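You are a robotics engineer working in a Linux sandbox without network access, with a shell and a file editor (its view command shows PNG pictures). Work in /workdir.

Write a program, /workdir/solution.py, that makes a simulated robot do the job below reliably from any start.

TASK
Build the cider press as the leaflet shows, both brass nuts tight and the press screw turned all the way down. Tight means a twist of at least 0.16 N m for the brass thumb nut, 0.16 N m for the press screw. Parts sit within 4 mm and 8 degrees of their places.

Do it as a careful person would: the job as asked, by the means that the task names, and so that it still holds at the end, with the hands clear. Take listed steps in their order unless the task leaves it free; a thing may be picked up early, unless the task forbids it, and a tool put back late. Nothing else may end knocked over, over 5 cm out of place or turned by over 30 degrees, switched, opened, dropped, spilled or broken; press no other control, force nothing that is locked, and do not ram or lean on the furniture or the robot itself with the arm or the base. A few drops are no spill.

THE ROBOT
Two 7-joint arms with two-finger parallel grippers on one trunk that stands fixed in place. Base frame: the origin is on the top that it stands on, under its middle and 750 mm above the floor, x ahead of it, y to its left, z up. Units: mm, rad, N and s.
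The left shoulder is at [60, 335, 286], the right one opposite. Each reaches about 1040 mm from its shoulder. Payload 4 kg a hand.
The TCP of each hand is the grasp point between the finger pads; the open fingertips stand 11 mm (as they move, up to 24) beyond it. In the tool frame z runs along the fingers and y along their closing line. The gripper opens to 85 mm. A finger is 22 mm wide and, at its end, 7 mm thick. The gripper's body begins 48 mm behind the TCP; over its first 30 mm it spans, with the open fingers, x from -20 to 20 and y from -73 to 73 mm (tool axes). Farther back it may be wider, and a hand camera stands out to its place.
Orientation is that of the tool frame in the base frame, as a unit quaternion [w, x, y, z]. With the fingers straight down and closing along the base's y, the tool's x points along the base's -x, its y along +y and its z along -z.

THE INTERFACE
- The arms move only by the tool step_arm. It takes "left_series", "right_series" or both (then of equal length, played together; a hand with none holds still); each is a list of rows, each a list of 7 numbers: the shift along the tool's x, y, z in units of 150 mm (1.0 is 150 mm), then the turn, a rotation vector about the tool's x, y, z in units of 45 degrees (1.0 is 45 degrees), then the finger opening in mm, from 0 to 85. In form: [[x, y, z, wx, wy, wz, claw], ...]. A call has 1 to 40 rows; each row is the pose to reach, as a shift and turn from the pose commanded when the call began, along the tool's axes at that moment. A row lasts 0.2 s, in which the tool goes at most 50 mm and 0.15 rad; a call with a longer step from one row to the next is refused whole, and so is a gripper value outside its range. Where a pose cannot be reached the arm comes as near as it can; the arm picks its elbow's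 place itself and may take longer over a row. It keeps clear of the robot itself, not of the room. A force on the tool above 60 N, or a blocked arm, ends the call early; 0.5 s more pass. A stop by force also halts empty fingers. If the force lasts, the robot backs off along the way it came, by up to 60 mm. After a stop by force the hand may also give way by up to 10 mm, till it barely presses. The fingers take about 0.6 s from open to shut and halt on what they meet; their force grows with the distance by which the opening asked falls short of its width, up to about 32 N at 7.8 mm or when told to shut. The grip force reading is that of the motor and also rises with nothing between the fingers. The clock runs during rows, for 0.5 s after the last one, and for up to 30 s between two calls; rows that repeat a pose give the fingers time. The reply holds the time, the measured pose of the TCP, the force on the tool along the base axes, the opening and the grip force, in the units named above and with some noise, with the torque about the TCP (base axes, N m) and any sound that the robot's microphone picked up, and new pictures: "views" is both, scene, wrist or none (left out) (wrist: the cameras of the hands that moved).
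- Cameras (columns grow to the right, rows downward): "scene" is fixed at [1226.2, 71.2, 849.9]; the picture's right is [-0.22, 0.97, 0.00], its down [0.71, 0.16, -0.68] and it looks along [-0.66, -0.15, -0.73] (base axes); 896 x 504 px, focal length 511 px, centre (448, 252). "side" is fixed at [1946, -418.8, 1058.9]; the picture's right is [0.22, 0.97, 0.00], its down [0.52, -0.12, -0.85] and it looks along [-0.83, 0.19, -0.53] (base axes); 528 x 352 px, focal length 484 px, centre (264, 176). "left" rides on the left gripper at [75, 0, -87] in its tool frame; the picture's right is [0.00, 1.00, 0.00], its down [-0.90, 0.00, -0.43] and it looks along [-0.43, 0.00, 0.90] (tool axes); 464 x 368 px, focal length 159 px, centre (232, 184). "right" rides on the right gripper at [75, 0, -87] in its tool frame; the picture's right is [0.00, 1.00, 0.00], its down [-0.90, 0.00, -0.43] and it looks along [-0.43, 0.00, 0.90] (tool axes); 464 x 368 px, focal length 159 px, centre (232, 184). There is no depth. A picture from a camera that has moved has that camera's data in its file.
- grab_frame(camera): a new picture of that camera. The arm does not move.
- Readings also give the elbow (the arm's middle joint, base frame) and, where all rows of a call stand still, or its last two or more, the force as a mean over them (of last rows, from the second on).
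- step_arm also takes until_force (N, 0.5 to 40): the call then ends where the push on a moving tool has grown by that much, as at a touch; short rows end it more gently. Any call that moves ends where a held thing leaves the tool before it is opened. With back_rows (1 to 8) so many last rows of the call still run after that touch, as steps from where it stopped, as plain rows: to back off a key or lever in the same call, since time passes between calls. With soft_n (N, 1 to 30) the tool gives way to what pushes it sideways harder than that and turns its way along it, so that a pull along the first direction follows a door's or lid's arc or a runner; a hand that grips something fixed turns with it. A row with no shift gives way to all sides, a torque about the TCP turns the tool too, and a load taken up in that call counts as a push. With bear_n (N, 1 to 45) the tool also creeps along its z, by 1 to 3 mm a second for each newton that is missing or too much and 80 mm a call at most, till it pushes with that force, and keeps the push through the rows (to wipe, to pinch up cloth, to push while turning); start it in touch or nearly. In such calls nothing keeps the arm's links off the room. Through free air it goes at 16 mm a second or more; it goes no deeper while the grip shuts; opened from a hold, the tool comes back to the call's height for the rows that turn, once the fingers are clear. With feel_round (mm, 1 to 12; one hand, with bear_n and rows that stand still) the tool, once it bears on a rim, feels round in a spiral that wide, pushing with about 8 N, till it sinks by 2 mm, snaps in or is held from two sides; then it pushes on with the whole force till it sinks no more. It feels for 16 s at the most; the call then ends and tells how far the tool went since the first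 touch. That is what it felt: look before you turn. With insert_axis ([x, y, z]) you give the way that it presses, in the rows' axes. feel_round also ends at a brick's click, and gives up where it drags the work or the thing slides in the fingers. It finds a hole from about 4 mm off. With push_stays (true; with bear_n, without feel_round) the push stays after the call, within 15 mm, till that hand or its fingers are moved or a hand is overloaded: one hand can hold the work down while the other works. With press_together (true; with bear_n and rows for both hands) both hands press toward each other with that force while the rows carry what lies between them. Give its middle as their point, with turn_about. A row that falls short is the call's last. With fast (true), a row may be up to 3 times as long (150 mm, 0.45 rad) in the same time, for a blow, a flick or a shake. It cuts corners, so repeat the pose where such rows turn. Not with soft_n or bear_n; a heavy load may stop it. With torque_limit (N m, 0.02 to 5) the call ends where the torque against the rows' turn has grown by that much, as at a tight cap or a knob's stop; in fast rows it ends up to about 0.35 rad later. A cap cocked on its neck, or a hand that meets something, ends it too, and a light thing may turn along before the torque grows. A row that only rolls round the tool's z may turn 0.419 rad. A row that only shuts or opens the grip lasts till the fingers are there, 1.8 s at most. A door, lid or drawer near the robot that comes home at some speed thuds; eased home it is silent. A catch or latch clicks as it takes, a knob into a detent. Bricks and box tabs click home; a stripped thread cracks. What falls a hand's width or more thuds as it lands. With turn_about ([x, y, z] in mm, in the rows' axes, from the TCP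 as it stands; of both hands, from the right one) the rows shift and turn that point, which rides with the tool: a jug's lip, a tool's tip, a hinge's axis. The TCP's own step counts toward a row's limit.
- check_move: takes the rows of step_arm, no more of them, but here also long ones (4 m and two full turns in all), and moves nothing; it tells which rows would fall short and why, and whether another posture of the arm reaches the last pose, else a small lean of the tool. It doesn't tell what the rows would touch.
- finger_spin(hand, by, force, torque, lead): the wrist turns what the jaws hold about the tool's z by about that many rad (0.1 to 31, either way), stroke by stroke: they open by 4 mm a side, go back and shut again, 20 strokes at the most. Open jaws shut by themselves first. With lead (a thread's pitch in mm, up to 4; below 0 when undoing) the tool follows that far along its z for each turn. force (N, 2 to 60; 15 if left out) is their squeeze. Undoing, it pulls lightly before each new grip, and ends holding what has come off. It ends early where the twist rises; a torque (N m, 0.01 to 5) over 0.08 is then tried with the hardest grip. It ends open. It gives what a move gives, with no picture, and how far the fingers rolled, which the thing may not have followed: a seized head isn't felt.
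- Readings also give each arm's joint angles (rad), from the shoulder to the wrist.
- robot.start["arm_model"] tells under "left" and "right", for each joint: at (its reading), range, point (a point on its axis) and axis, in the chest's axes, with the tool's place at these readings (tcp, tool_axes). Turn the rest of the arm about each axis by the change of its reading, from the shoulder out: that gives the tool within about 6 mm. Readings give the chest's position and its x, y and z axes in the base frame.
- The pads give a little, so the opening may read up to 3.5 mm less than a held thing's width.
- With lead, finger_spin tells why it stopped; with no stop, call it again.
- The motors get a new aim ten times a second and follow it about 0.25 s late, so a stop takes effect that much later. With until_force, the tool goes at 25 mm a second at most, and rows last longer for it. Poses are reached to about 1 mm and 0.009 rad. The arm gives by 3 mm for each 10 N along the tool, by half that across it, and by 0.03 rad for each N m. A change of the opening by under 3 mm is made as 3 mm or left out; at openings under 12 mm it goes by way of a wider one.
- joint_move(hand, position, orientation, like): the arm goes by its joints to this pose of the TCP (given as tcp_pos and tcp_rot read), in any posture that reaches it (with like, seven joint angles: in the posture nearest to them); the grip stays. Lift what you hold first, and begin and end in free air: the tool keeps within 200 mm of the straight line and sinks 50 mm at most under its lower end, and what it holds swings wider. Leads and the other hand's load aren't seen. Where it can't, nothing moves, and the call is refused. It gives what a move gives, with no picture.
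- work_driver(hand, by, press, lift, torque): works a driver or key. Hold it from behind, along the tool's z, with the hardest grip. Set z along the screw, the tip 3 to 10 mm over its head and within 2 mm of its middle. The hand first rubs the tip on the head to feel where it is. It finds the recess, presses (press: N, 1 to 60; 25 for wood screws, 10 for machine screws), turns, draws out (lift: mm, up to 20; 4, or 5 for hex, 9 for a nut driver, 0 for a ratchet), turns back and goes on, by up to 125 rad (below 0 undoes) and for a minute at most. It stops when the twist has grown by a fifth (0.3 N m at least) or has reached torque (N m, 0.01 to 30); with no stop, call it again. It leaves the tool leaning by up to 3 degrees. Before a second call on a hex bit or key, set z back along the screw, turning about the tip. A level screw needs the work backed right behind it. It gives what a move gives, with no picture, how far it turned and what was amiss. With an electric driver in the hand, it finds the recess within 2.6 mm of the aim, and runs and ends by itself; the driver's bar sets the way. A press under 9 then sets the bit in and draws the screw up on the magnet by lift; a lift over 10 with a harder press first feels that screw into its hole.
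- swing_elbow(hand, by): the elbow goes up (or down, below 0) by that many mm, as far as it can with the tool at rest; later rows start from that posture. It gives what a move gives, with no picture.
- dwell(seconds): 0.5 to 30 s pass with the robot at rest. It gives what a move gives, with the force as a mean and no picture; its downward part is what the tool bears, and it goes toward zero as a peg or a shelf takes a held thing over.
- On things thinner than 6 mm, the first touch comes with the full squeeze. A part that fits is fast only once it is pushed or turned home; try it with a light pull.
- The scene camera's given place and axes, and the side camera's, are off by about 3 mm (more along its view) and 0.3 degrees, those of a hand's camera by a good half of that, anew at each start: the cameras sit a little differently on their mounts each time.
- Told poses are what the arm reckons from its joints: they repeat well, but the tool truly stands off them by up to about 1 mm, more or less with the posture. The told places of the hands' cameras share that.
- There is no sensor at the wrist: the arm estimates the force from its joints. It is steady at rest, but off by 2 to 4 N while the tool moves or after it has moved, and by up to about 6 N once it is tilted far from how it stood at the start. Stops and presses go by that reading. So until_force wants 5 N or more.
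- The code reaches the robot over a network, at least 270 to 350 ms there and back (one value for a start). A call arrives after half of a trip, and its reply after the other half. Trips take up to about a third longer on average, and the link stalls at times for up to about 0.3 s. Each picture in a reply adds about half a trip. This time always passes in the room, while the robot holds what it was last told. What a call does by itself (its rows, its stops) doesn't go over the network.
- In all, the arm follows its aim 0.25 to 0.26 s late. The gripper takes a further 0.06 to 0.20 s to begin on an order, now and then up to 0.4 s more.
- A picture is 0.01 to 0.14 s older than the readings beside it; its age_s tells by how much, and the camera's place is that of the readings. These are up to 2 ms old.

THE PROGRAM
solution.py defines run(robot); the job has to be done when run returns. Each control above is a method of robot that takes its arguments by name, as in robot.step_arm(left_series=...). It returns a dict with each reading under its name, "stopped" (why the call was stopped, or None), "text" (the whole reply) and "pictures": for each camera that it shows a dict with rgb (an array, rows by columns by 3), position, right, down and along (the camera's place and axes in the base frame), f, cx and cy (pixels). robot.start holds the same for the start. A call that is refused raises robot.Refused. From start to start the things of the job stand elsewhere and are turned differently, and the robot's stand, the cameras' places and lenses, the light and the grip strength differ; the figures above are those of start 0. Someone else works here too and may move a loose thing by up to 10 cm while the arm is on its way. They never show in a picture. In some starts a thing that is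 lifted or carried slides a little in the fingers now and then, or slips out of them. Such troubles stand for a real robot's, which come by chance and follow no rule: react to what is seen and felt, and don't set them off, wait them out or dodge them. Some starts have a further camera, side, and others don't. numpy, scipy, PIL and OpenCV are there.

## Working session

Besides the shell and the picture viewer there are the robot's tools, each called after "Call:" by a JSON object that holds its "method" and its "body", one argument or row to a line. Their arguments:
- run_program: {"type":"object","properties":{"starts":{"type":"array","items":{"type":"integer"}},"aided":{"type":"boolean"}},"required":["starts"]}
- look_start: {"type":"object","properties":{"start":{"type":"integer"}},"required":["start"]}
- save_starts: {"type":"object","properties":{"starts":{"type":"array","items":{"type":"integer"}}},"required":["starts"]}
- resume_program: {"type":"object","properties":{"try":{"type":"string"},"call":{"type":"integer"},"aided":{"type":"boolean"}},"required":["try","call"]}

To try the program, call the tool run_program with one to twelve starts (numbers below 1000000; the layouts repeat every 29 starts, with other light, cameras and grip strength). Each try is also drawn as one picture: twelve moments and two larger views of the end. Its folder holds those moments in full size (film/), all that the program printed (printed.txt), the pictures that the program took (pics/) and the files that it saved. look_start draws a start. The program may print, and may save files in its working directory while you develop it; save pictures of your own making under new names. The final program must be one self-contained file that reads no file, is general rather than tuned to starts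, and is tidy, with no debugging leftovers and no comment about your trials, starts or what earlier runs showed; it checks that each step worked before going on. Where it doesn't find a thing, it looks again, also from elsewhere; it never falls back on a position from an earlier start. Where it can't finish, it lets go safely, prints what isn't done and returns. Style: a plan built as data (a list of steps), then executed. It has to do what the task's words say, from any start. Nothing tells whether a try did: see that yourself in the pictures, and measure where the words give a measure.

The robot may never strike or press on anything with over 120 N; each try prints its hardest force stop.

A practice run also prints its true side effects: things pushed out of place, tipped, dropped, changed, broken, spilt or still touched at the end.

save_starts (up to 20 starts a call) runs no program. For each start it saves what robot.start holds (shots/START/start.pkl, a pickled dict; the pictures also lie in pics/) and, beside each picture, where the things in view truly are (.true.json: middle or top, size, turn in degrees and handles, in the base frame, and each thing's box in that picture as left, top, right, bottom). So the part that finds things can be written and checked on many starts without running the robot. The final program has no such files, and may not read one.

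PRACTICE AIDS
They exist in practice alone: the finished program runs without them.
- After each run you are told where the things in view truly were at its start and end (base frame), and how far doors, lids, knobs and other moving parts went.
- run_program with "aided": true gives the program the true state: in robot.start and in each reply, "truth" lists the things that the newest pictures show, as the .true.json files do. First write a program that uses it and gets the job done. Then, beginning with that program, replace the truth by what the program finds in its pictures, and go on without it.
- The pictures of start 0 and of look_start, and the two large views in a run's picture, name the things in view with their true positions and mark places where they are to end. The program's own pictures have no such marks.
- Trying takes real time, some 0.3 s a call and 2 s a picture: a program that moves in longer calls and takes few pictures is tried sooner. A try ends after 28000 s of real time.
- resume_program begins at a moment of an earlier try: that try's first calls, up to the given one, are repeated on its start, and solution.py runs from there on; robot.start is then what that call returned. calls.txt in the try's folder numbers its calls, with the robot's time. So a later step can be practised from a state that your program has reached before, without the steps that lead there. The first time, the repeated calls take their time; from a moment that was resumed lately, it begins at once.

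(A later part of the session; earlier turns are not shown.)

```bash
cd /workdir && cat build.sh && wc -l src/*.py && cat src/10_geometry.py src/20_kit.py
```

```text
#!/bin/bash
cd /workdir; cat src/[1-9][0-9]_*.py $(for f in "$@"; do echo src/dev_$f.py; done) > solution.py; python -c "import ast;ast.parse(open('solution.py').read())"
  201 src/10_geometry.py
  118 src/20_kit.py
  247 src/30_vision.py
  160 src/40_arm.py
   62 src/50_bench.py
  177 src/60_find.py
   78 src/65_grasp.py
  124 src/70_work.py
  251 src/80_build.py
   26 src/dev_common.py
   22 src/dev_survey.py
   73 src/dev_trace.py
 1539 total
import copy
import functools
import itertools
from collections import namedtuple

import cv2
import numpy as np
from scipy import ndimage, optimize
from scipy.spatial.transform import Rotation


class Trouble(Exception):
    """A step did not work out."""


class Lost(Trouble):
    """The hand no longer holds its part."""


# ---------------------------------------------------------------- geometry
# Poses are 4 x 4 matrices; lengths are in mm, angles in rad.

X, Y, Z = np.eye(3)
DEG = np.pi / 180


def frame(axes=None, origin=(0, 0, 0)):
    pose = np.eye(4)
    if axes is not None:
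        pose[:3, :3] = axes
    pose[:3, 3] = origin
    return pose


def shift(*offset):
    return frame(None, np.ravel(offset))


def turn(vector):
    return frame(Rotation.from_rotvec(vector).as_matrix())


def twist(values):
    """The pose of a shift and a rotation vector, given as six numbers."""
    return shift(values[:3]) @ turn(values[3:])


def untwist(pose):
    return np.r_[pose[:3, 3], Rotation.from_matrix(pose[:3, :3]).as_rotvec()]


def inverse(pose):
    return frame(pose[:3, :3].T, -pose[:3, :3].T @ pose[:3, 3])


def carry(pose, points):
    return np.asarray(points, float) @ pose[:3, :3].T + pose[:3, 3]


def carry_each(poses, points):
    """The points as each of the poses carries them."""
    return points @ np.swapaxes(poses[..., :3, :3], -1, -2) + poses[..., None, :3, 3]


def unit(vectors):
    return vectors / (np.linalg.norm(vectors, axis=-1, keepdims=True) + 1e-12)


def angle_between(a, b):
    return np.arccos(np.clip((unit(a) * unit(b)).sum(-1), -1, 1))


def swing(a, b):
    """The shortest turn that takes direction a to direction b."""
    return turn(unit(np.cross(a, b)) * angle_between(a, b))


def heading(vector):
    return np.arctan2(vector[1], vector[0])


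def all_round(count):
    return np.arange(count) * 2 * np.pi / count


def circle(radius, angles, z=0.0):
    angles = np.asarray(angles, float)
    return np.stack([radius * np.cos(angles), radius * np.sin(angles), np.full_like(angles, z)], -1)


def pointing_down(yaw):
    """Fingers straight down, the camera's side of the hand toward yaw."""
    return turn(Z * yaw) @ turn(X * np.pi)


def spaced(low, high, step):
    """The middles of even pieces of about this size."""
    count = max(1, int(round((high - low) / step)))
    return low + (np.arange(count) + 0.5) * (high - low) / count


def slab_span(start, way, low, high):
    """Where rays enter and leave the layer between two values of a coordinate."""
    way = np.where(np.abs(way) < 1e-9, 1e-9, way)
    a, b = (low - start) / way, (high - start) / way
    return np.minimum(a, b), np.maximum(a, b)


class Block:
    """A box along the axes of its owner."""

    def __init__(self, x, y, z):
        self.low, self.high = np.sort(np.array([x, y, z], float)).T
        self.middle, self.half = (self.low + self.high) / 2, (self.high - self.low) / 2

    def within(self, other, gap):
        return np.all(np.abs(self.middle - other.middle) < self.half + other.half + gap)

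    def distance(self, points):
        out = np.abs(points - self.middle) - self.half
        return np.linalg.norm(np.maximum(out, 0), axis=-1) + np.minimum(out.max(-1), 0)

    def hides(self, points, eye, margin):
        enter, leave = slab_span(points, eye - points, self.low - margin, self.high + margin)
        return np.maximum(enter.max(1), 0) < np.minimum(leave.min(1), 1)

    def edges(self, eye, step):
        """Points on the edges, and the edges' directions there."""
        for axis in range(3):
            run = spaced(self.low[axis], self.high[axis], step)
            for corner in itertools.product((-1, 1), repeat=2):
                points = np.tile(self.middle + np.insert(corner, axis, 0) * self.half, (len(run), 1))
                points[:, axis] = run
                yield points, np.tile(np.eye(3)[axis], (len(run), 1))

    def skin(self, step):
        ticks = [np.linspace(a, b, int((b - a) / step) + 2) for a, b in zip(self.low, self.high)]
        points = np.stack(np.meshgrid(*ticks), -1).reshape(-1, 3)
        return points[self.distance(points) > -1e-6]


class Round(Block):
    """A cylinder along the z axis of its owner, bored through if bore is given."""

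    def __init__(self, radius, z, at=(0, 0), bore=0.0):
        super().__init__((at[0] - radius, at[0] + radius), (at[1] - radius, at[1] + radius), z)
        self.radius, self.bore, self.z = radius, bore, z
        self.foot = np.array([at[0], at[1], 0.0])

    def distance(self, points):
        local = points - self.foot
        out = np.hypot(local[..., 0], local[..., 1])
        side = np.maximum(out - self.radius, self.bore - out) if self.bore else out - self.radius
        end = np.maximum(self.z[0] - local[..., 2], local[..., 2] - self.z[1])
        return np.hypot(np.maximum(side, 0), np.maximum(end, 0)) + np.minimum(np.maximum(side, end), 0)

    def hides(self, points, eye, margin):
        start, way = points - self.foot, eye - points
        square = (way[:, :2] ** 2).sum(1) + 1e-9
        nearest = -(start[:, :2] * way[:, :2]).sum(1) / square
        miss = (start[:, :2] ** 2).sum(1) - nearest ** 2 * square
        outer, inner = (np.sqrt(np.maximum(r ** 2 - miss, 0) / square)
                        for r in (self.radius + margin, max(self.bore - margin, 0) if self.bore else 0))
        enter, leave = slab_span(start[:, 2], way[:, 2], self.z[0] - margin, self.z[1] + margin)
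        enter = np.maximum(np.maximum(enter, nearest - outer), 0)
        leave = np.minimum(np.minimum(leave, nearest + outer), 1)
        return (enter < leave) & ((enter < nearest - inner) | (leave > nearest + inner))

    def edges(self, eye, step):
        """Points on the rims and on the two outlines seen from the eye, and the directions there."""
        for radius, z in itertools.product(filter(None, (self.radius, self.bore)), self.z):
            angles = spaced(0, 2 * np.pi, min(step / radius, 0.5))
            yield self.foot + circle(radius, angles, z), circle(1, angles + np.pi / 2)
        toward = eye - self.foot
        if np.hypot(*toward[:2]) > self.radius:
            run = spaced(*self.z, step)[:, None] * Z
            for side in (-1, 1):
                angle = heading(toward) + side * np.arccos(self.radius / np.hypot(*toward[:2]))
                yield self.foot + circle(self.radius, angle) + run, np.tile(Z, (len(run), 1))

    def skin(self, step):
        heights = np.linspace(*self.z, int((self.z[1] - self.z[0]) / step) + 2)
        rings = [(self.radius, z) for z in heights]
        rings += itertools.product(spaced(self.bore, self.radius, step), self.z)
        return self.foot + np.concatenate([circle(r, spaced(0, 2 * np.pi, min(step / r, 1)), z) for r, z in rings])


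def distance_to(solids, points):
    return np.min([solid.distance(points) for solid in solids], 0)


def hidden_by(solids, points, eye, margin):
    return np.any([solid.hides(points, eye, margin) for solid in solids], 0)


def bounds_of(solids):
    return Block(*zip(np.min([solid.low for solid in solids], 0), np.max([solid.high for solid in solids], 0)))


def skin_of(solids, step):
    return np.concatenate([solid.skin(step) for solid in solids])


# ---------------------------------------------------------------- the hand

CAMERA_PLACE = np.array([75.0, 0.0, -87.0])
PAD_THICKNESS = 13.5
WRIST_SOLIDS = [Round(40, (-150, -92)), Round(46, (-330, -150)), Block((-58, -30), (-19, 19), (-119, -82)),
                Block((38, 101), (-21, 21), (-122, -79)), Block((35, 72), (-46, 46), (-180, -148))]


def fingertip(width):
    """How far the fingertips stand beyond the TCP at this opening."""
    return np.sqrt(57.15 ** 2 - (width / 2 - 6) ** 2) - 33.0


def finger_solids(width):
    gap, tip, span = width / 2, fingertip(width), 65 + 8 * width / 85
    solids = [Block((-19.5, 19.5), (-span, span), (-95, -46))]
    for side in (-1, 1):
        solids += [Block((-11, 11), (side * gap, side * (gap + PAD_THICKNESS)), (tip - 38, tip)),
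                   Block((-14.5, 14.5), (side * gap, side * (gap + 31)), (tip - 52, tip - 36)),
                   Block((-19.5, 19.5), (side * 0.8 * gap, side * min(span, gap + 42)), (-47, tip - 50))]
    return solids


@functools.lru_cache
def hand_skin(width):
    """Points on the hand, each with the room to keep round it as a fourth number."""
    wrist, fingers = skin_of(WRIST_SOLIDS, 13), skin_of(finger_solids(width), 5.5)
    return np.r_[np.insert(wrist, 3, 5.0, 1), np.insert(fingers, 3, 0.0, 1)]


# ---------------------------------------------------------------- the kit
# The press's frame lies on the table under the middle of the sieve plate, with x through
# the two posts and the spout toward -y. A loose part's frame lies in the middle of its foot.

BOARD_TOP, SIEVE_TOP, HOOP_SEAT, BEAM_SEAT, POST_TOP = 9.0, 42.0, 92.0, 151.0, 181.0
SLOT_ANGLES = all_round(12) + 15 * DEG
SLOT_RADIUS, SLOT_FLOOR = 53.0, 27.0
SIEVE_HOLES = np.concatenate([circle(radius, SLOT_ANGLES, SIEVE_TOP) for radius in (18, 34)])
POST_PLACES = ((-86.0, 0.0), (86.0, 0.0))
STAND_PLACE = (-165.0, -70.0)
RACK_COLUMNS = (-239, -281, -323, -365)
RACK_PLACES = [shift(x, y, BOARD_TOP) for x in RACK_COLUMNS for y in (-80, -20, 40)]

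BOARD = Block((-400, 400), (-156, 134), (0, BOARD_TOP))
TRAY = [Block((-110, 110), (-42, 42), (9, 29)), Block((-76, 76), (-76, 76), (9, 29)),
        Block((-14, 14), (-100, -76), (9, 29)), Round(67, (9, SIEVE_TOP))]
TRAY += [Round(36, (9, 29), at) for at in itertools.product((-74, 74), (-41, 41))]
POSTS = [Round(radius, z, at) for at in POST_PLACES
         for radius, z in ((8, (22, HOOP_SEAT)), (6, (HOOP_SEAT, BEAM_SEAT)), (4, (BEAM_SEAT, POST_TOP)))]
STAND = [Round(15.5, (9, 36), STAND_PLACE, bore=6.75)]
RAILS = [Block((x + 5.5 * side, x + 11 * side), (-110, 70), (9, 30)) for x in RACK_COLUMNS for side in (-1, 1)]

# Where the pads meet a part, the yaw of the hand there, how far the fingertips
# go past that point, the part's width there, and how much worse than the best hold it is.
Hold = namedtuple("Hold", "point yaw depth width cost")


class Kind:
    """A sort of thing. Core is the height of its bulk, and twins are the turns that leave it the same.
    Lies are the tilts, each with a spin about its own axis (degrees), in which it may be found."""

    def __init__(self, name, colour, solids, core=0.0, twins=(np.eye(4),), holds=(), lies=()):
        self.name, self.colour, self.solids, self.holds = name, colour, solids, holds
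        self.core, self.twins = core * Z, np.array(twins)
        self.bounds = bounds_of(solids)
        self.skin = skin_of(solids, 6)
        self.attitudes = [attitude for tilt, spin in lies for attitude in self.lying(tilt * DEG, spin * DEG)]

    def lying(self, tilt, spin):
        """Its poses on the ground at this tilt and spin, facing all ways, with the core over the origin."""
        pose = turn(Y * tilt) @ turn(Z * spin) @ shift(-self.core)
        pose = shift(0, 0, -carry(pose, self.skin)[:, 2].min()) @ pose
        reach = np.linalg.norm(carry(pose, self.skin)[:, :2], axis=1).max()
        poses = []
        for yaw in all_round(12 * int(np.ceil(reach / 22))):
            turned = turn(Z * yaw) @ pose
            if all(np.abs(turned @ self.twins - other).max((1, 2)).min() > 0.01 for other in poses):
                poses.append(turned)
        return poses


def spun(count, flip_height=None):
    """Even turns about z; with flip_height, the same again upside down."""
    flips = [np.eye(4)] + ([shift(0, 0, flip_height) @ turn(X * np.pi)] if flip_height else [])
    return [flip @ turn(Z * angle) for flip in flips for angle in all_round(count)]


DISC_LIES = [(tilt, 0) for tilt in (0, 15, 30, 45, 60, 90, 180)]
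STAVE = Kind("stave", "warm", [Block((-5, 5), (-11, 11), (0, 88))], 44, spun(2, 88),
             [Hold((0, 0, 77), 90 * DEG, 11, 10, 0), Hold((0, 0, 79), 0, 7, 22, 0.3)],
             [(0, 0), (90, 0), (90, 90)])
HOOP = Kind("hoop", "dark",
            [Round(66, (0, 16), bore=61)] + [Round(13.25, (0, 16), at, bore=6.45) for at in POST_PLACES]
            + [Block((63 * side, 76 * side), (-7.75, 7.75), (0, 16)) for side in (-1, 1)], 8, spun(2, 16),
            [Hold(circle(63.5, angle, 8), angle + side * 90 * DEG, 3, 6, abs(angle - 90 * DEG) / 3)
             for angle in np.arange(45, 136, 15) * DEG for side in (-1, 1)], [(0, 0)])
PLUNGER = Kind("plunger", "warm", [Round(45, (0, 12.5)), Round(15, (12.5, 78)), Round(6.5, (78, 88))], 12, spun(24),
               [Hold((0, 0, 68), 0, 10, 30, 0)], [(0, 0), (10, 0), (115, 0)])
CAP = Kind("cap", "warm", [Round(16, (0, 16))], 8, spun(24), [Hold((0, 0, 8), 0, 5, 32, 0)], DISC_LIES[:-1])
BEAM = Kind("beam", "red",
            [Round(17, (0, 18), bore=7.75)] + [Round(12.75, (0, 14), at, bore=4.25) for at in POST_PLACES]
            + [Block((12 * side, 80 * side), (-10.75, 10.75), (0, 14)) for side in (-1, 1)], 9, spun(2),
            [Hold((0, 0, 9), 0, 6, 34, 0)] + [Hold((32, 0, 7), yaw, 4, 21.5, 0.5) for yaw in (0, np.pi)], [(0, 0)])
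NUT = Kind("nut", "warm", [Round(15, (4.5, 15.5), bore=4), Round(8, (0, 4.5), bore=4)], 10, spun(24),
           [Hold((0, 0, 10), 0, 6, 28.5, 0)], DISC_LIES)
SCREW = Kind("screw", "dark",
             [Round(21, (46, 64))] + [Round(8, (46, 64), at[:2]) for at in circle(19, all_round(6))]
             + [Round(9.5, (32, 46)), Round(5, (0, 32))], 53, spun(6),
             [Hold((0, 0, 55), 0, 8, 49, 0), Hold((0, 0, 55), 90 * DEG, 9, 54.5, 0.1)],
             [(0, 0), (68, 30), (90, 30), (110, 30), (180, 0)])

BASE = Kind("base", "red", TRAY + POSTS)
RACK = Kind("rack", None, RAILS + STAND)
LEAFLET_LEAN = turn(-X * 29.5 * DEG)
LEAFLET = Kind("leaflet", "pale", [Block((-210, 210), (0, 2), (0, 302))])
BACKDROP = Kind("backdrop", None, [Block((-450, 450), (0, 60), (0, 302))])
```

```bash
cd /workdir && cat src/30_vision.py src/40_arm.py
```

```text
# ---------------------------------------------------------------- seeing

def ramp(values, low, high):
    return np.clip((values - low) / (high - low), 0, 1)


def in_sight(points, eye, screens):
    """Which of the points none of these things hides from the eye."""
    free = np.ones(len(points), bool)
    for screen in screens:
        into = inverse(screen.pose)
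        local, local_eye = carry(into, points), carry(into, eye)
        behind = free & screen.kind.bounds.hides(local, local_eye, 0.5)
        if behind.any():
            free[behind] = ~hidden_by(screen.kind.solids, local[behind], local_eye, 0.5)
    return free


class View:
    """A picture with its camera. Hand is the pose and opening of the gripper that it rides on."""

    def __init__(self, picture, mount=np.eye(4), hand=None):
        axes = np.array([picture[name] for name in ("right", "down", "along")]).T
        self.told = frame(Rotation.from_matrix(axes).as_matrix(), picture["position"])
        self.pose = self.told @ mount
        self.focal, self.middle = picture["f"], np.array([picture["cx"], picture["cy"]]) - 0.5
        self.rgb = np.asarray(picture["rgb"], np.float32)
        self.hand = hand
        self.layers = {}

    @property
    def eye(self):
        return self.pose[:3, 3]

    def project(self, points, pose=None):
        local = carry(inverse(self.pose if pose is None else pose), points)
        return self.middle + self.focal * local[..., :2] / np.maximum(local[..., 2:], 1)

    def mm_per_pixel(self, point):
        return max((point - self.eye) @ self.pose[:3, 2], 20) / self.focal

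    def coarser(self, point, mm_per_pixel):
        """The same view with pixels at least this large at the point."""
        shrink = min(1.0, self.mm_per_pixel(point) / mm_per_pixel)
        small = copy.copy(self)
        small.rgb = cv2.resize(self.rgb, None, fx=shrink, fy=shrink, interpolation=cv2.INTER_AREA)
        small.focal, small.middle, small.layers = self.focal * shrink, (self.middle + 0.5) * shrink - 0.5, {}
        return small

    def sees(self, points, screens=()):
        """Which points are in the picture, and hidden neither by the hand nor by one of these things."""
        pixels = self.project(points)
        seen = np.all((pixels > 2) & (pixels < np.array(self.rgb.shape[1::-1]) - 3), -1)
        if self.hand:
            into = inverse(self.hand[0])
            seen[seen] = ~hidden_by(finger_solids(self.hand[1]), carry(into, points[seen]), carry(into, self.eye), 1.0)
        seen[seen] = in_sight(points[seen], self.eye, screens)
        return seen

    def layer(self, name):
        if name not in self.layers:
            self.layers[name] = np.asarray(LAYERS[name](self), np.float32)
        return self.layers[name]

    def sample(self, name, pixels):
        flat = np.asarray(pixels, np.float32).reshape(-1, 2)
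        image = self.layer(name)
        grid = np.resize(flat, (len(flat) // 1024 + 1, 1024, 2))
        values = cv2.remap(image, grid, None, cv2.INTER_LINEAR)
        return values.reshape((-1,) + image.shape[2:])[:len(flat)].reshape(pixels.shape[:-1] + image.shape[2:])


def smooth_layer(view):
    return cv2.GaussianBlur(view.rgb, (0, 0), 0.6)


def red_layer(view):
    r, g, b = cv2.split(view.layer("smooth"))
    return ramp((r - g - 1.5 * np.maximum(g - b, 0)) / (r + 30), 0.05, 0.25)


def dark_layer(view):
    r, g, b = cv2.split(view.layer("smooth"))
    return ramp(np.maximum(r, g), 115, 50) * ramp((r - b) / (r + 40), 0.35, 0.2)


def warm_layer(view):
    r, g, b = cv2.split(view.layer("smooth"))
    return ramp((r - b) / (r + 15), 0.3, 0.65) * (1 - view.layer("red"))


def pale_layer(view):
    return np.log(np.maximum(view.layer("smooth")[..., 2], 50) / 50)


def slope_layer(view):
    """The change of each colour along the rows and along the columns."""
    return np.dstack([cv2.Scharr(view.layer("smooth"), -1, *order, scale=1 / 32) for order in ((1, 0), (0, 1))])


def grain_layer(view):
    """The direction of edges as a doubled angle, of unit length where they are clear."""
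    across, down = np.split(view.layer("slope"), 2, -1)
    xx, yy, xy = (across ** 2).sum(-1), (down ** 2).sum(-1), (across * down).sum(-1)
    floor = 5 + 0.03 * view.layer("smooth").max(-1)
    return np.dstack([xx - yy, 2 * xy]) / (xx + yy + floor ** 2)[..., None]


LAYERS = {"smooth": smooth_layer, "red": red_layer, "dark": dark_layer, "warm": warm_layer, "pale": pale_layer,
          "slope": slope_layer, "grain": grain_layer}


def find_sieve_holes(view, press, reach):
    """Which of the sieve's holes are seen, and at which pixels; they may be off by reach (mm)."""
    scale = view.mm_per_pixel(carry(press, SIEVE_TOP * Z))
    size = max(0.9, 1.2 / scale)
    spots = ndimage.gaussian_laplace(np.log(view.rgb.mean(-1) + 20), size) * size ** 2
    view.layers["spots"] = np.clip(spots, -0.05, 0.05).astype(np.float32)
    ticks = np.arange(-reach, reach + 0.1, 0.75)
    offsets = np.stack(np.meshgrid(ticks, ticks, [0.0]), -1).reshape(-1, 1, 3)
    trials = np.concatenate([carry(press, carry(turn(Z * yaw), SIEVE_HOLES) + offsets)
                             for yaw in np.arange(-reach, reach + 0.1, 1.5) * 0.7 * DEG])
    holes = trials[view.sample("spots", view.project(trials)).sum(1).argmax()]
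    seen, found = [], []
    for index in np.flatnonzero(view.sees(holes)):
        column, row = np.round(view.project(holes[index])).astype(int)
        down, across = np.unravel_index(spots[row - 1:row + 2, column - 1:column + 2].argmax(), (3, 3))
        around = spots[row + down - 2:row + down + 1, column + across - 2:column + across + 1]
        if around.shape == (3, 3) and around[1, 1] >= max(around.max(), 0.012):
            seen.append(index)
            found.append([column + across - 1 + peak_offset(*around[1]), row + down - 1 + peak_offset(*around[:, 1])])
    return np.array(seen, int), np.reshape(found, (-1, 2))


def peak_offset(before, at, after):
    return np.clip((after - before) / 2 / np.maximum(2 * at - before - after, 1e-9), -1, 1)


def fit_sieve(views, press, mount, reach, mount_play=1e-3):
    """The press's pose and the camera's error on its mount, from the sieve's holes; None if too few fit."""
    sightings = [(view, *find_sieve_holes(view, press, reach)) for view in views]
    sightings = [sighting for sighting in sightings if len(sighting[1]) >= 10]
    if len(sightings) < 0.7 * len(views):
        return None

    def poses(values):
        return press @ shift(*values[:2], 0) @ turn(Z * values[2]), mount @ twist(values[3:])

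    def misses(values):
        new_press, new_mount = poses(values)
        return np.concatenate([(view.project(carry(new_press, SIEVE_HOLES[seen]), view.told @ new_mount) - found).ravel()
                               for view, seen, found in sightings]
                              + [values[3:] / mount_play / np.repeat([4.0, 0.008], 3)])

    fit = optimize.least_squares(misses, np.zeros(9), loss="soft_l1", f_scale=0.25, x_scale="jac")
    return poses(fit.x) if np.percentile(np.abs(fit.fun), 75) < 0.45 else None


Outline = namedtuple("Outline", "points normals inward")


def outline(kind, pose, view, screens=()):
    """The edges that the view should show: points in the part's frame, their normals in the picture,
    and the side on which the part lies (0 where it lies on both)."""
    eye = carry(inverse(pose), view.eye)
    step = max(2.0, 2.2 * view.mm_per_pixel(carry(pose, kind.bounds.middle)))
    edges = [map(np.concatenate, zip(*solid.edges(eye, step))) for solid in kind.solids]
    points, ways = map(np.concatenate, zip(*edges))
    sight = unit(eye - points)
    keep = np.sum([solid.distance(points) < 0.05 for solid in kind.solids], 0) == 1
    keep &= np.abs((sight * ways).sum(1)) < 0.97
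    keep[keep] = ~hidden_by(kind.solids, points[keep], eye, -0.2)
    keep[keep] = view.sees(carry(pose, points[keep]), screens)
    points, ways, sight = points[keep], ways[keep], sight[keep]
    pixels = view.project(carry(pose, points))
    normals = unit(view.project(carry(pose, points + 0.1 * ways)) - pixels) @ np.array([[0, 1], [-1, 0]])
    aside = unit(np.cross(ways, sight))
    aside *= np.sign(((view.project(carry(pose, points + 0.1 * aside)) - pixels) * normals).sum(1))[:, None]
    beside = np.r_[points + 1.2 * aside, points - 1.2 * aside]
    covered = hidden_by(kind.solids, eye + 3 * (beside - eye), eye, 0).reshape(2, -1).astype(int)
    return Outline(points, normals, covered[0] - covered[1])


def edge_clarity(view, track, edges, colour):
    """How clearly each of the edges shows at each of the pixels in its row of the track."""
    normals, inward = edges.normals[:, None], edges.inward[:, None]
    doubled = np.stack([normals[..., 0] ** 2 - normals[..., 1] ** 2, 2 * normals[..., 0] * normals[..., 1]], -1)
    along = np.maximum((view.sample("grain", track) * doubled).sum(-1), 0)
    inside, outside = (view.sample(colour, track + side * inward[..., None] * normals) for side in (1.5, -1.5))
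    return along * np.where(inward, ramp(inside - outside, -0.6, 0.3), 0.5)


def match_edges(view, pixels, edges, colour, reach):
    """How far along each normal the best edge lies, and how clear it is."""
    steps = np.arange(-reach - 0.5, reach + 0.6, 0.5)
    track = pixels[:, None] + steps[:, None] * edges.normals[:, None]
    ahead, behind = (view.sample("smooth", track + side * edges.normals[:, None]) for side in (0.7, -0.7))
    strength = np.linalg.norm(ahead - behind, axis=-1)
    clear = edge_clarity(view, track, edges, colour)
    peak = (strength[:, 1:-1] >= strength[:, :-2]) & (strength[:, 1:-1] >= strength[:, 2:])
    merit = peak * (clear * np.sqrt(strength) * np.exp(-0.8 * (steps / reach) ** 2))[:, 1:-1]
    rows, best = np.arange(len(pixels)), merit.argmax(1) + 1
    offsets = steps[best] + 0.5 * peak_offset(*(strength[rows, best + k] for k in (-1, 0, 1)))
    return offsets, clear[rows, best] * (merit.max(1) > 0)


Fit = namedtuple("Fit", "kind pose support")


def best_of(fits):
    return max(fits, key=lambda fit: fit.support)


def refine(kind, pose, views, play, screens=(), pivot=None, reaches=(4, 3, 2, 1.5, 1.5)):
    """Moves the part's model until its edges lie on those of the pictures. Play is how far it may be off
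    along and about the axes of the pivot. Support is the share of its edges that are then borne out."""
    pivot = shift(carry(pose, kind.core)) if pivot is None else pivot
    hung, moved, support = inverse(pivot) @ pose, np.zeros(6), 0.0
    firmness = np.diag(np.r_[1 / np.square(play), 1 / 0.3 ** 2])
    for reach in reaches:
        slopes, offsets, clears = [], [], []
        for view in views:
            edges = outline(kind, pose, view, screens)
            if len(edges.points) < 6:
                continue
            points = carry(pose, edges.points)
            pixels = view.project(points)
            offset, clear = match_edges(view, pixels, edges, kind.colour, reach)
            pull = np.stack([((view.project(points + 0.01 * axis) - pixels) * edges.normals).sum(1) / 0.01
                             for axis in pivot[:3, :3].T], 1)
            slopes.append(np.c_[pull, np.cross(carry(inverse(pivot), points) - moved[:3], pull), edges.inward])
            offsets.append(offset)
            clears.append(clear)
        if not slopes:
            return Fit(kind, pose, 0.0)
        slopes, offsets, clears = map(np.concatenate, (slopes, offsets, clears))
        step = np.zeros(7)
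        for tolerance in np.geomspace(reach, 0.25 * reach, 5):
            weights = clears / (1 + ((offsets - slopes @ step) / tolerance) ** 2) ** 2
            step = np.linalg.solve(slopes.T * weights @ slopes + firmness,
                                   slopes.T * weights @ offsets - firmness @ np.r_[moved, 0])
        moved = moved + step[:6]
        pose = pivot @ twist(moved) @ hung
        support = ramp(clears, 0.05, 0.4) @ np.exp(-((offsets - slopes @ step) / 0.7) ** 2) / (len(clears) + 15)
    return Fit(kind, pose, support)


# ---------------------------------------------------------------- moving

UPPER_ARM, FOREARM, WRIST_TO_TCP, LINK_RADIUS = 421.0, 314.0, 310.0, 46.0
Posture = namedtuple("Posture", "elbow wrist length bend roll")
Load = namedtuple("Load", "kind pose width origin")


def roll_between(start, end):
    """The roll about the tool's axis that is left once that axis has swung into place."""
    return heading((swing(start[:3, 2], end[:3, 2]) @ start)[:3, :3].T @ end[:3, 0])


def between(start, end, share, roll):
    """The pose at this share of the way: the tool's axis swings evenly while the tool rolls about it."""
    lean = untwist(swing(start[:3, 2], end[:3, 2]))[3:]
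    attitude = turn(lean * share) @ start @ turn(Z * share * roll)
    return frame(attitude[:3, :3], start[:3, 3] + share * (end[:3, 3] - start[:3, 3]))


class Arm:
    """One arm with its hand and camera."""

    def __init__(self, robot, side):
        self.robot, self.side = robot, side
        model = robot.start["arm_model"][side]
        self.shoulder = np.add(robot.start["chest position"], model["point"][1])
        self.swivel_sense = np.sign(model["axis"][0][2])
        self.roll_sense = np.sign(np.dot(model["axis"][6], model["tool_axes"][2]))
        outward = np.sign(self.shoulder[1])
        self.home = shift(self.shoulder + (340, 105 * outward, 94)) @ pointing_down(-outward)
        self.mount = np.eye(4)
        self.load = None
        self.follow(robot.start)
        self.opening = min(self.width, 85.0)

    def follow(self, reply, wanted=None):
        """Takes in the readings and keeps track of the commanded pose (aim), from which the next rows count.
        Tells whether the wanted pose was reached."""
        w, x, y, z = reply[self.side + "_tcp_rot"]
        self.pose = frame(Rotation.from_quat([x, y, z, w]).as_matrix(), reply[self.side + "_tcp_pos"])
        self.width = reply[self.side + "_grip_width"]
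        self.elbow = np.array(reply[self.side + "_elbow"])
        self.joints = np.array(reply[self.side + "_joint angles"])
        self.reply = reply
        off = None if wanted is None else untwist(inverse(wanted) @ self.pose)
        if off is None or np.abs(off / np.repeat([7, 0.05], 3)).max() > 1:
            self.aim, self.doubt = self.pose, 1.0
            return False
        self.doubt = min(1.0, self.doubt + np.linalg.norm(wanted[:3, 3] - self.aim[:3, 3]) / 800)
        self.aim = wanted @ twist(off * self.doubt)
        self.doubt = max(0.2, self.doubt / (1 + self.doubt))
        return True

    def look(self):
        self.play([self.aim], views="wrist")
        return View(self.reply["pictures"][self.side], self.mount, (self.pose, self.width))

    def posture(self, poses):
        """How the arm stands at these poses, with its elbow up."""
        wrist = poses[..., :3, 3] - WRIST_TO_TCP * poses[..., :3, 2]
        length = np.linalg.norm(wrist - self.shoulder, axis=-1, keepdims=True)
        out = (wrist - self.shoulder) / length
        along = np.clip((length ** 2 + UPPER_ARM ** 2 - FOREARM ** 2) / (2 * length), -UPPER_ARM, UPPER_ARM)
        elbow = self.shoulder + along * out + np.sqrt(UPPER_ARM ** 2 - along ** 2) * unit(Z - out * out[..., 2:])
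        x, y, z = np.einsum("...i,...ij->j...", unit(wrist - elbow), poses[..., :3, :3])
        return Posture(elbow, wrist, length[..., 0], np.arccos(np.clip(z, -1, 1)), -np.arctan2(y, x))

    def ease(self, poses):
        """How well the arm reaches these poses: below 0 not at all, 1 with room to spare."""
        _, _, length, bend, roll = self.posture(poses)
        return np.min([np.ones_like(length), (722 - length) / 60, (length - 260) / 40, (bend - 0.3) / 0.3,
                       (1.95 - bend) / 0.2, (2.7 - np.abs(roll)) / 0.5], 0)

    def body(self, poses, opening, load=None):
        """Points on the arm, the hand and its load at these poses, each with the room to keep round it."""
        poses, skin = np.array(poses), hand_skin(round(opening))
        if load:
            skin = np.r_[skin, np.insert(carry(load.pose, load.kind.skin), 3, 0.0, 1)]
        hand = np.c_[carry_each(poses, skin[:, :3]).reshape(-1, 3), np.tile(skin[:, 3], len(poses))]
        elbow, wrist = self.posture(poses)[:2]
        links = np.r_[np.linspace(0.7 * self.shoulder + 0.3 * elbow, elbow, 10), np.linspace(elbow, wrist, 10)]
        return np.r_[hand, np.insert(links.reshape(-1, 3), 3, LINK_RADIUS, 1)]

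    def raised(self, pose, height):
        """The pose lifted to at least this height, and drawn in as far as the arm's reach then asks."""
        if pose[2, 3] >= height:
            return pose
        pose = shift(0, 0, height - pose[2, 3]) @ pose
        inward = unit((self.shoulder - self.posture(pose).wrist) * (1, 1, 0))
        while self.posture(pose).length > 705:
            pose = shift(5 * inward) @ pose
        return pose

    def path(self, stops, stride):
        """Poses from the present aim through the stops, rolling the way that keeps the wrist off its stop."""
        poses, wound = [self.aim], self.joints[6] * self.roll_sense
        for end in stops:
            start, end_roll = poses[-1], self.posture(end).roll
            roll = roll_between(start, end)
            roll += 2 * np.pi * round((end_roll - wound - roll) / (2 * np.pi))
            rows = max(np.linalg.norm(end[:3, 3] - start[:3, 3]) / stride,
                       np.hypot(roll, angle_between(start[:3, 2], end[:3, 2])) / 0.14, 1e-6)
            poses += [between(start, end, share, roll) for share in np.linspace(0, 1, int(np.ceil(rows)) + 1)[1:]]
            wound = end_roll
        return poses[1:]

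    def play(self, poses, views="none", **options):
        """Runs through the poses, in as many calls as it takes. Tells whether something stopped the arm."""
        while poses:
            moves = [untwist(inverse(self.aim) @ pose) for pose in poses[:40]]
            count = next((k for k, move in enumerate(moves) if np.linalg.norm(move[3:]) > 2.8), len(moves))
            rows = [[*(move[:3] / 150).tolist(), *(move[3:] / (45 * DEG)).tolist(), float(self.opening)]
                    for move in moves[:count]]
            end, poses = poses[count - 1], poses[count:]
            reply = self.robot.step_arm(views=views, **{self.side + "_series": rows}, **options)
            reached = self.follow(reply, None if reply["stopped"] else end)
            if self.load and self.width < self.load.width - 3:
                name, self.load = self.load.kind.name, None
                raise Lost(f"the {name} slipped out of the fingers")
            if reply["stopped"]:
                return True
            if not reached:
                raise Trouble(f"the {self.side} arm fell short of its pose")
        return False

    def move(self, *stops, stride=35.0, **options):
        """Moves where nothing should be in the way."""
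        if self.play(self.path(stops, stride), **options):
            raise Trouble(f"the {self.side} arm was stopped: {self.reply['stopped']}")

    def creep(self, *stops):
        """Moves slowly between things, and gives up on meeting one."""
        self.move(*stops, stride=8.0, until_force=16)

    def feel(self, stop, force=7):
        """Moves on to a light touch; tells whether there was one."""
        return self.play(self.path([stop], 3.0), until_force=force)

    def grip(self, opening):
        self.opening = opening
        self.play([self.aim])

    def lift_elbow(self):
        sag = self.posture(self.pose).elbow[2] - self.elbow[2]
        if sag > 15:
            self.follow(self.robot.swing_elbow(hand=self.side, by=float(min(2 * sag, 200))))

    def is_tangled(self):
        """Whether the joints stand otherwise than posture takes them to."""
        return min(self.joints[1] + 0.2, self.joints[3], self.joints[5]) < 0 or abs(self.joints[2]) > 2

    def untangle(self):
        """Goes home by the joints, into the posture with the elbow up."""
        _, wrist, _, bend, roll = self.posture(self.home)
        like = [self.swivel_sense * heading(wrist - self.shoulder), 0.1, 0, 1.4, 0, bend, self.roll_sense * roll]
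        x, y, z, w = Rotation.from_matrix(self.home[:3, :3]).as_quat().tolist()
        self.follow(self.robot.joint_move(hand=self.side, position=self.home[:3, 3].tolist(),
                                          orientation=[w, x, y, z], like=[float(angle) for angle in like]))
```

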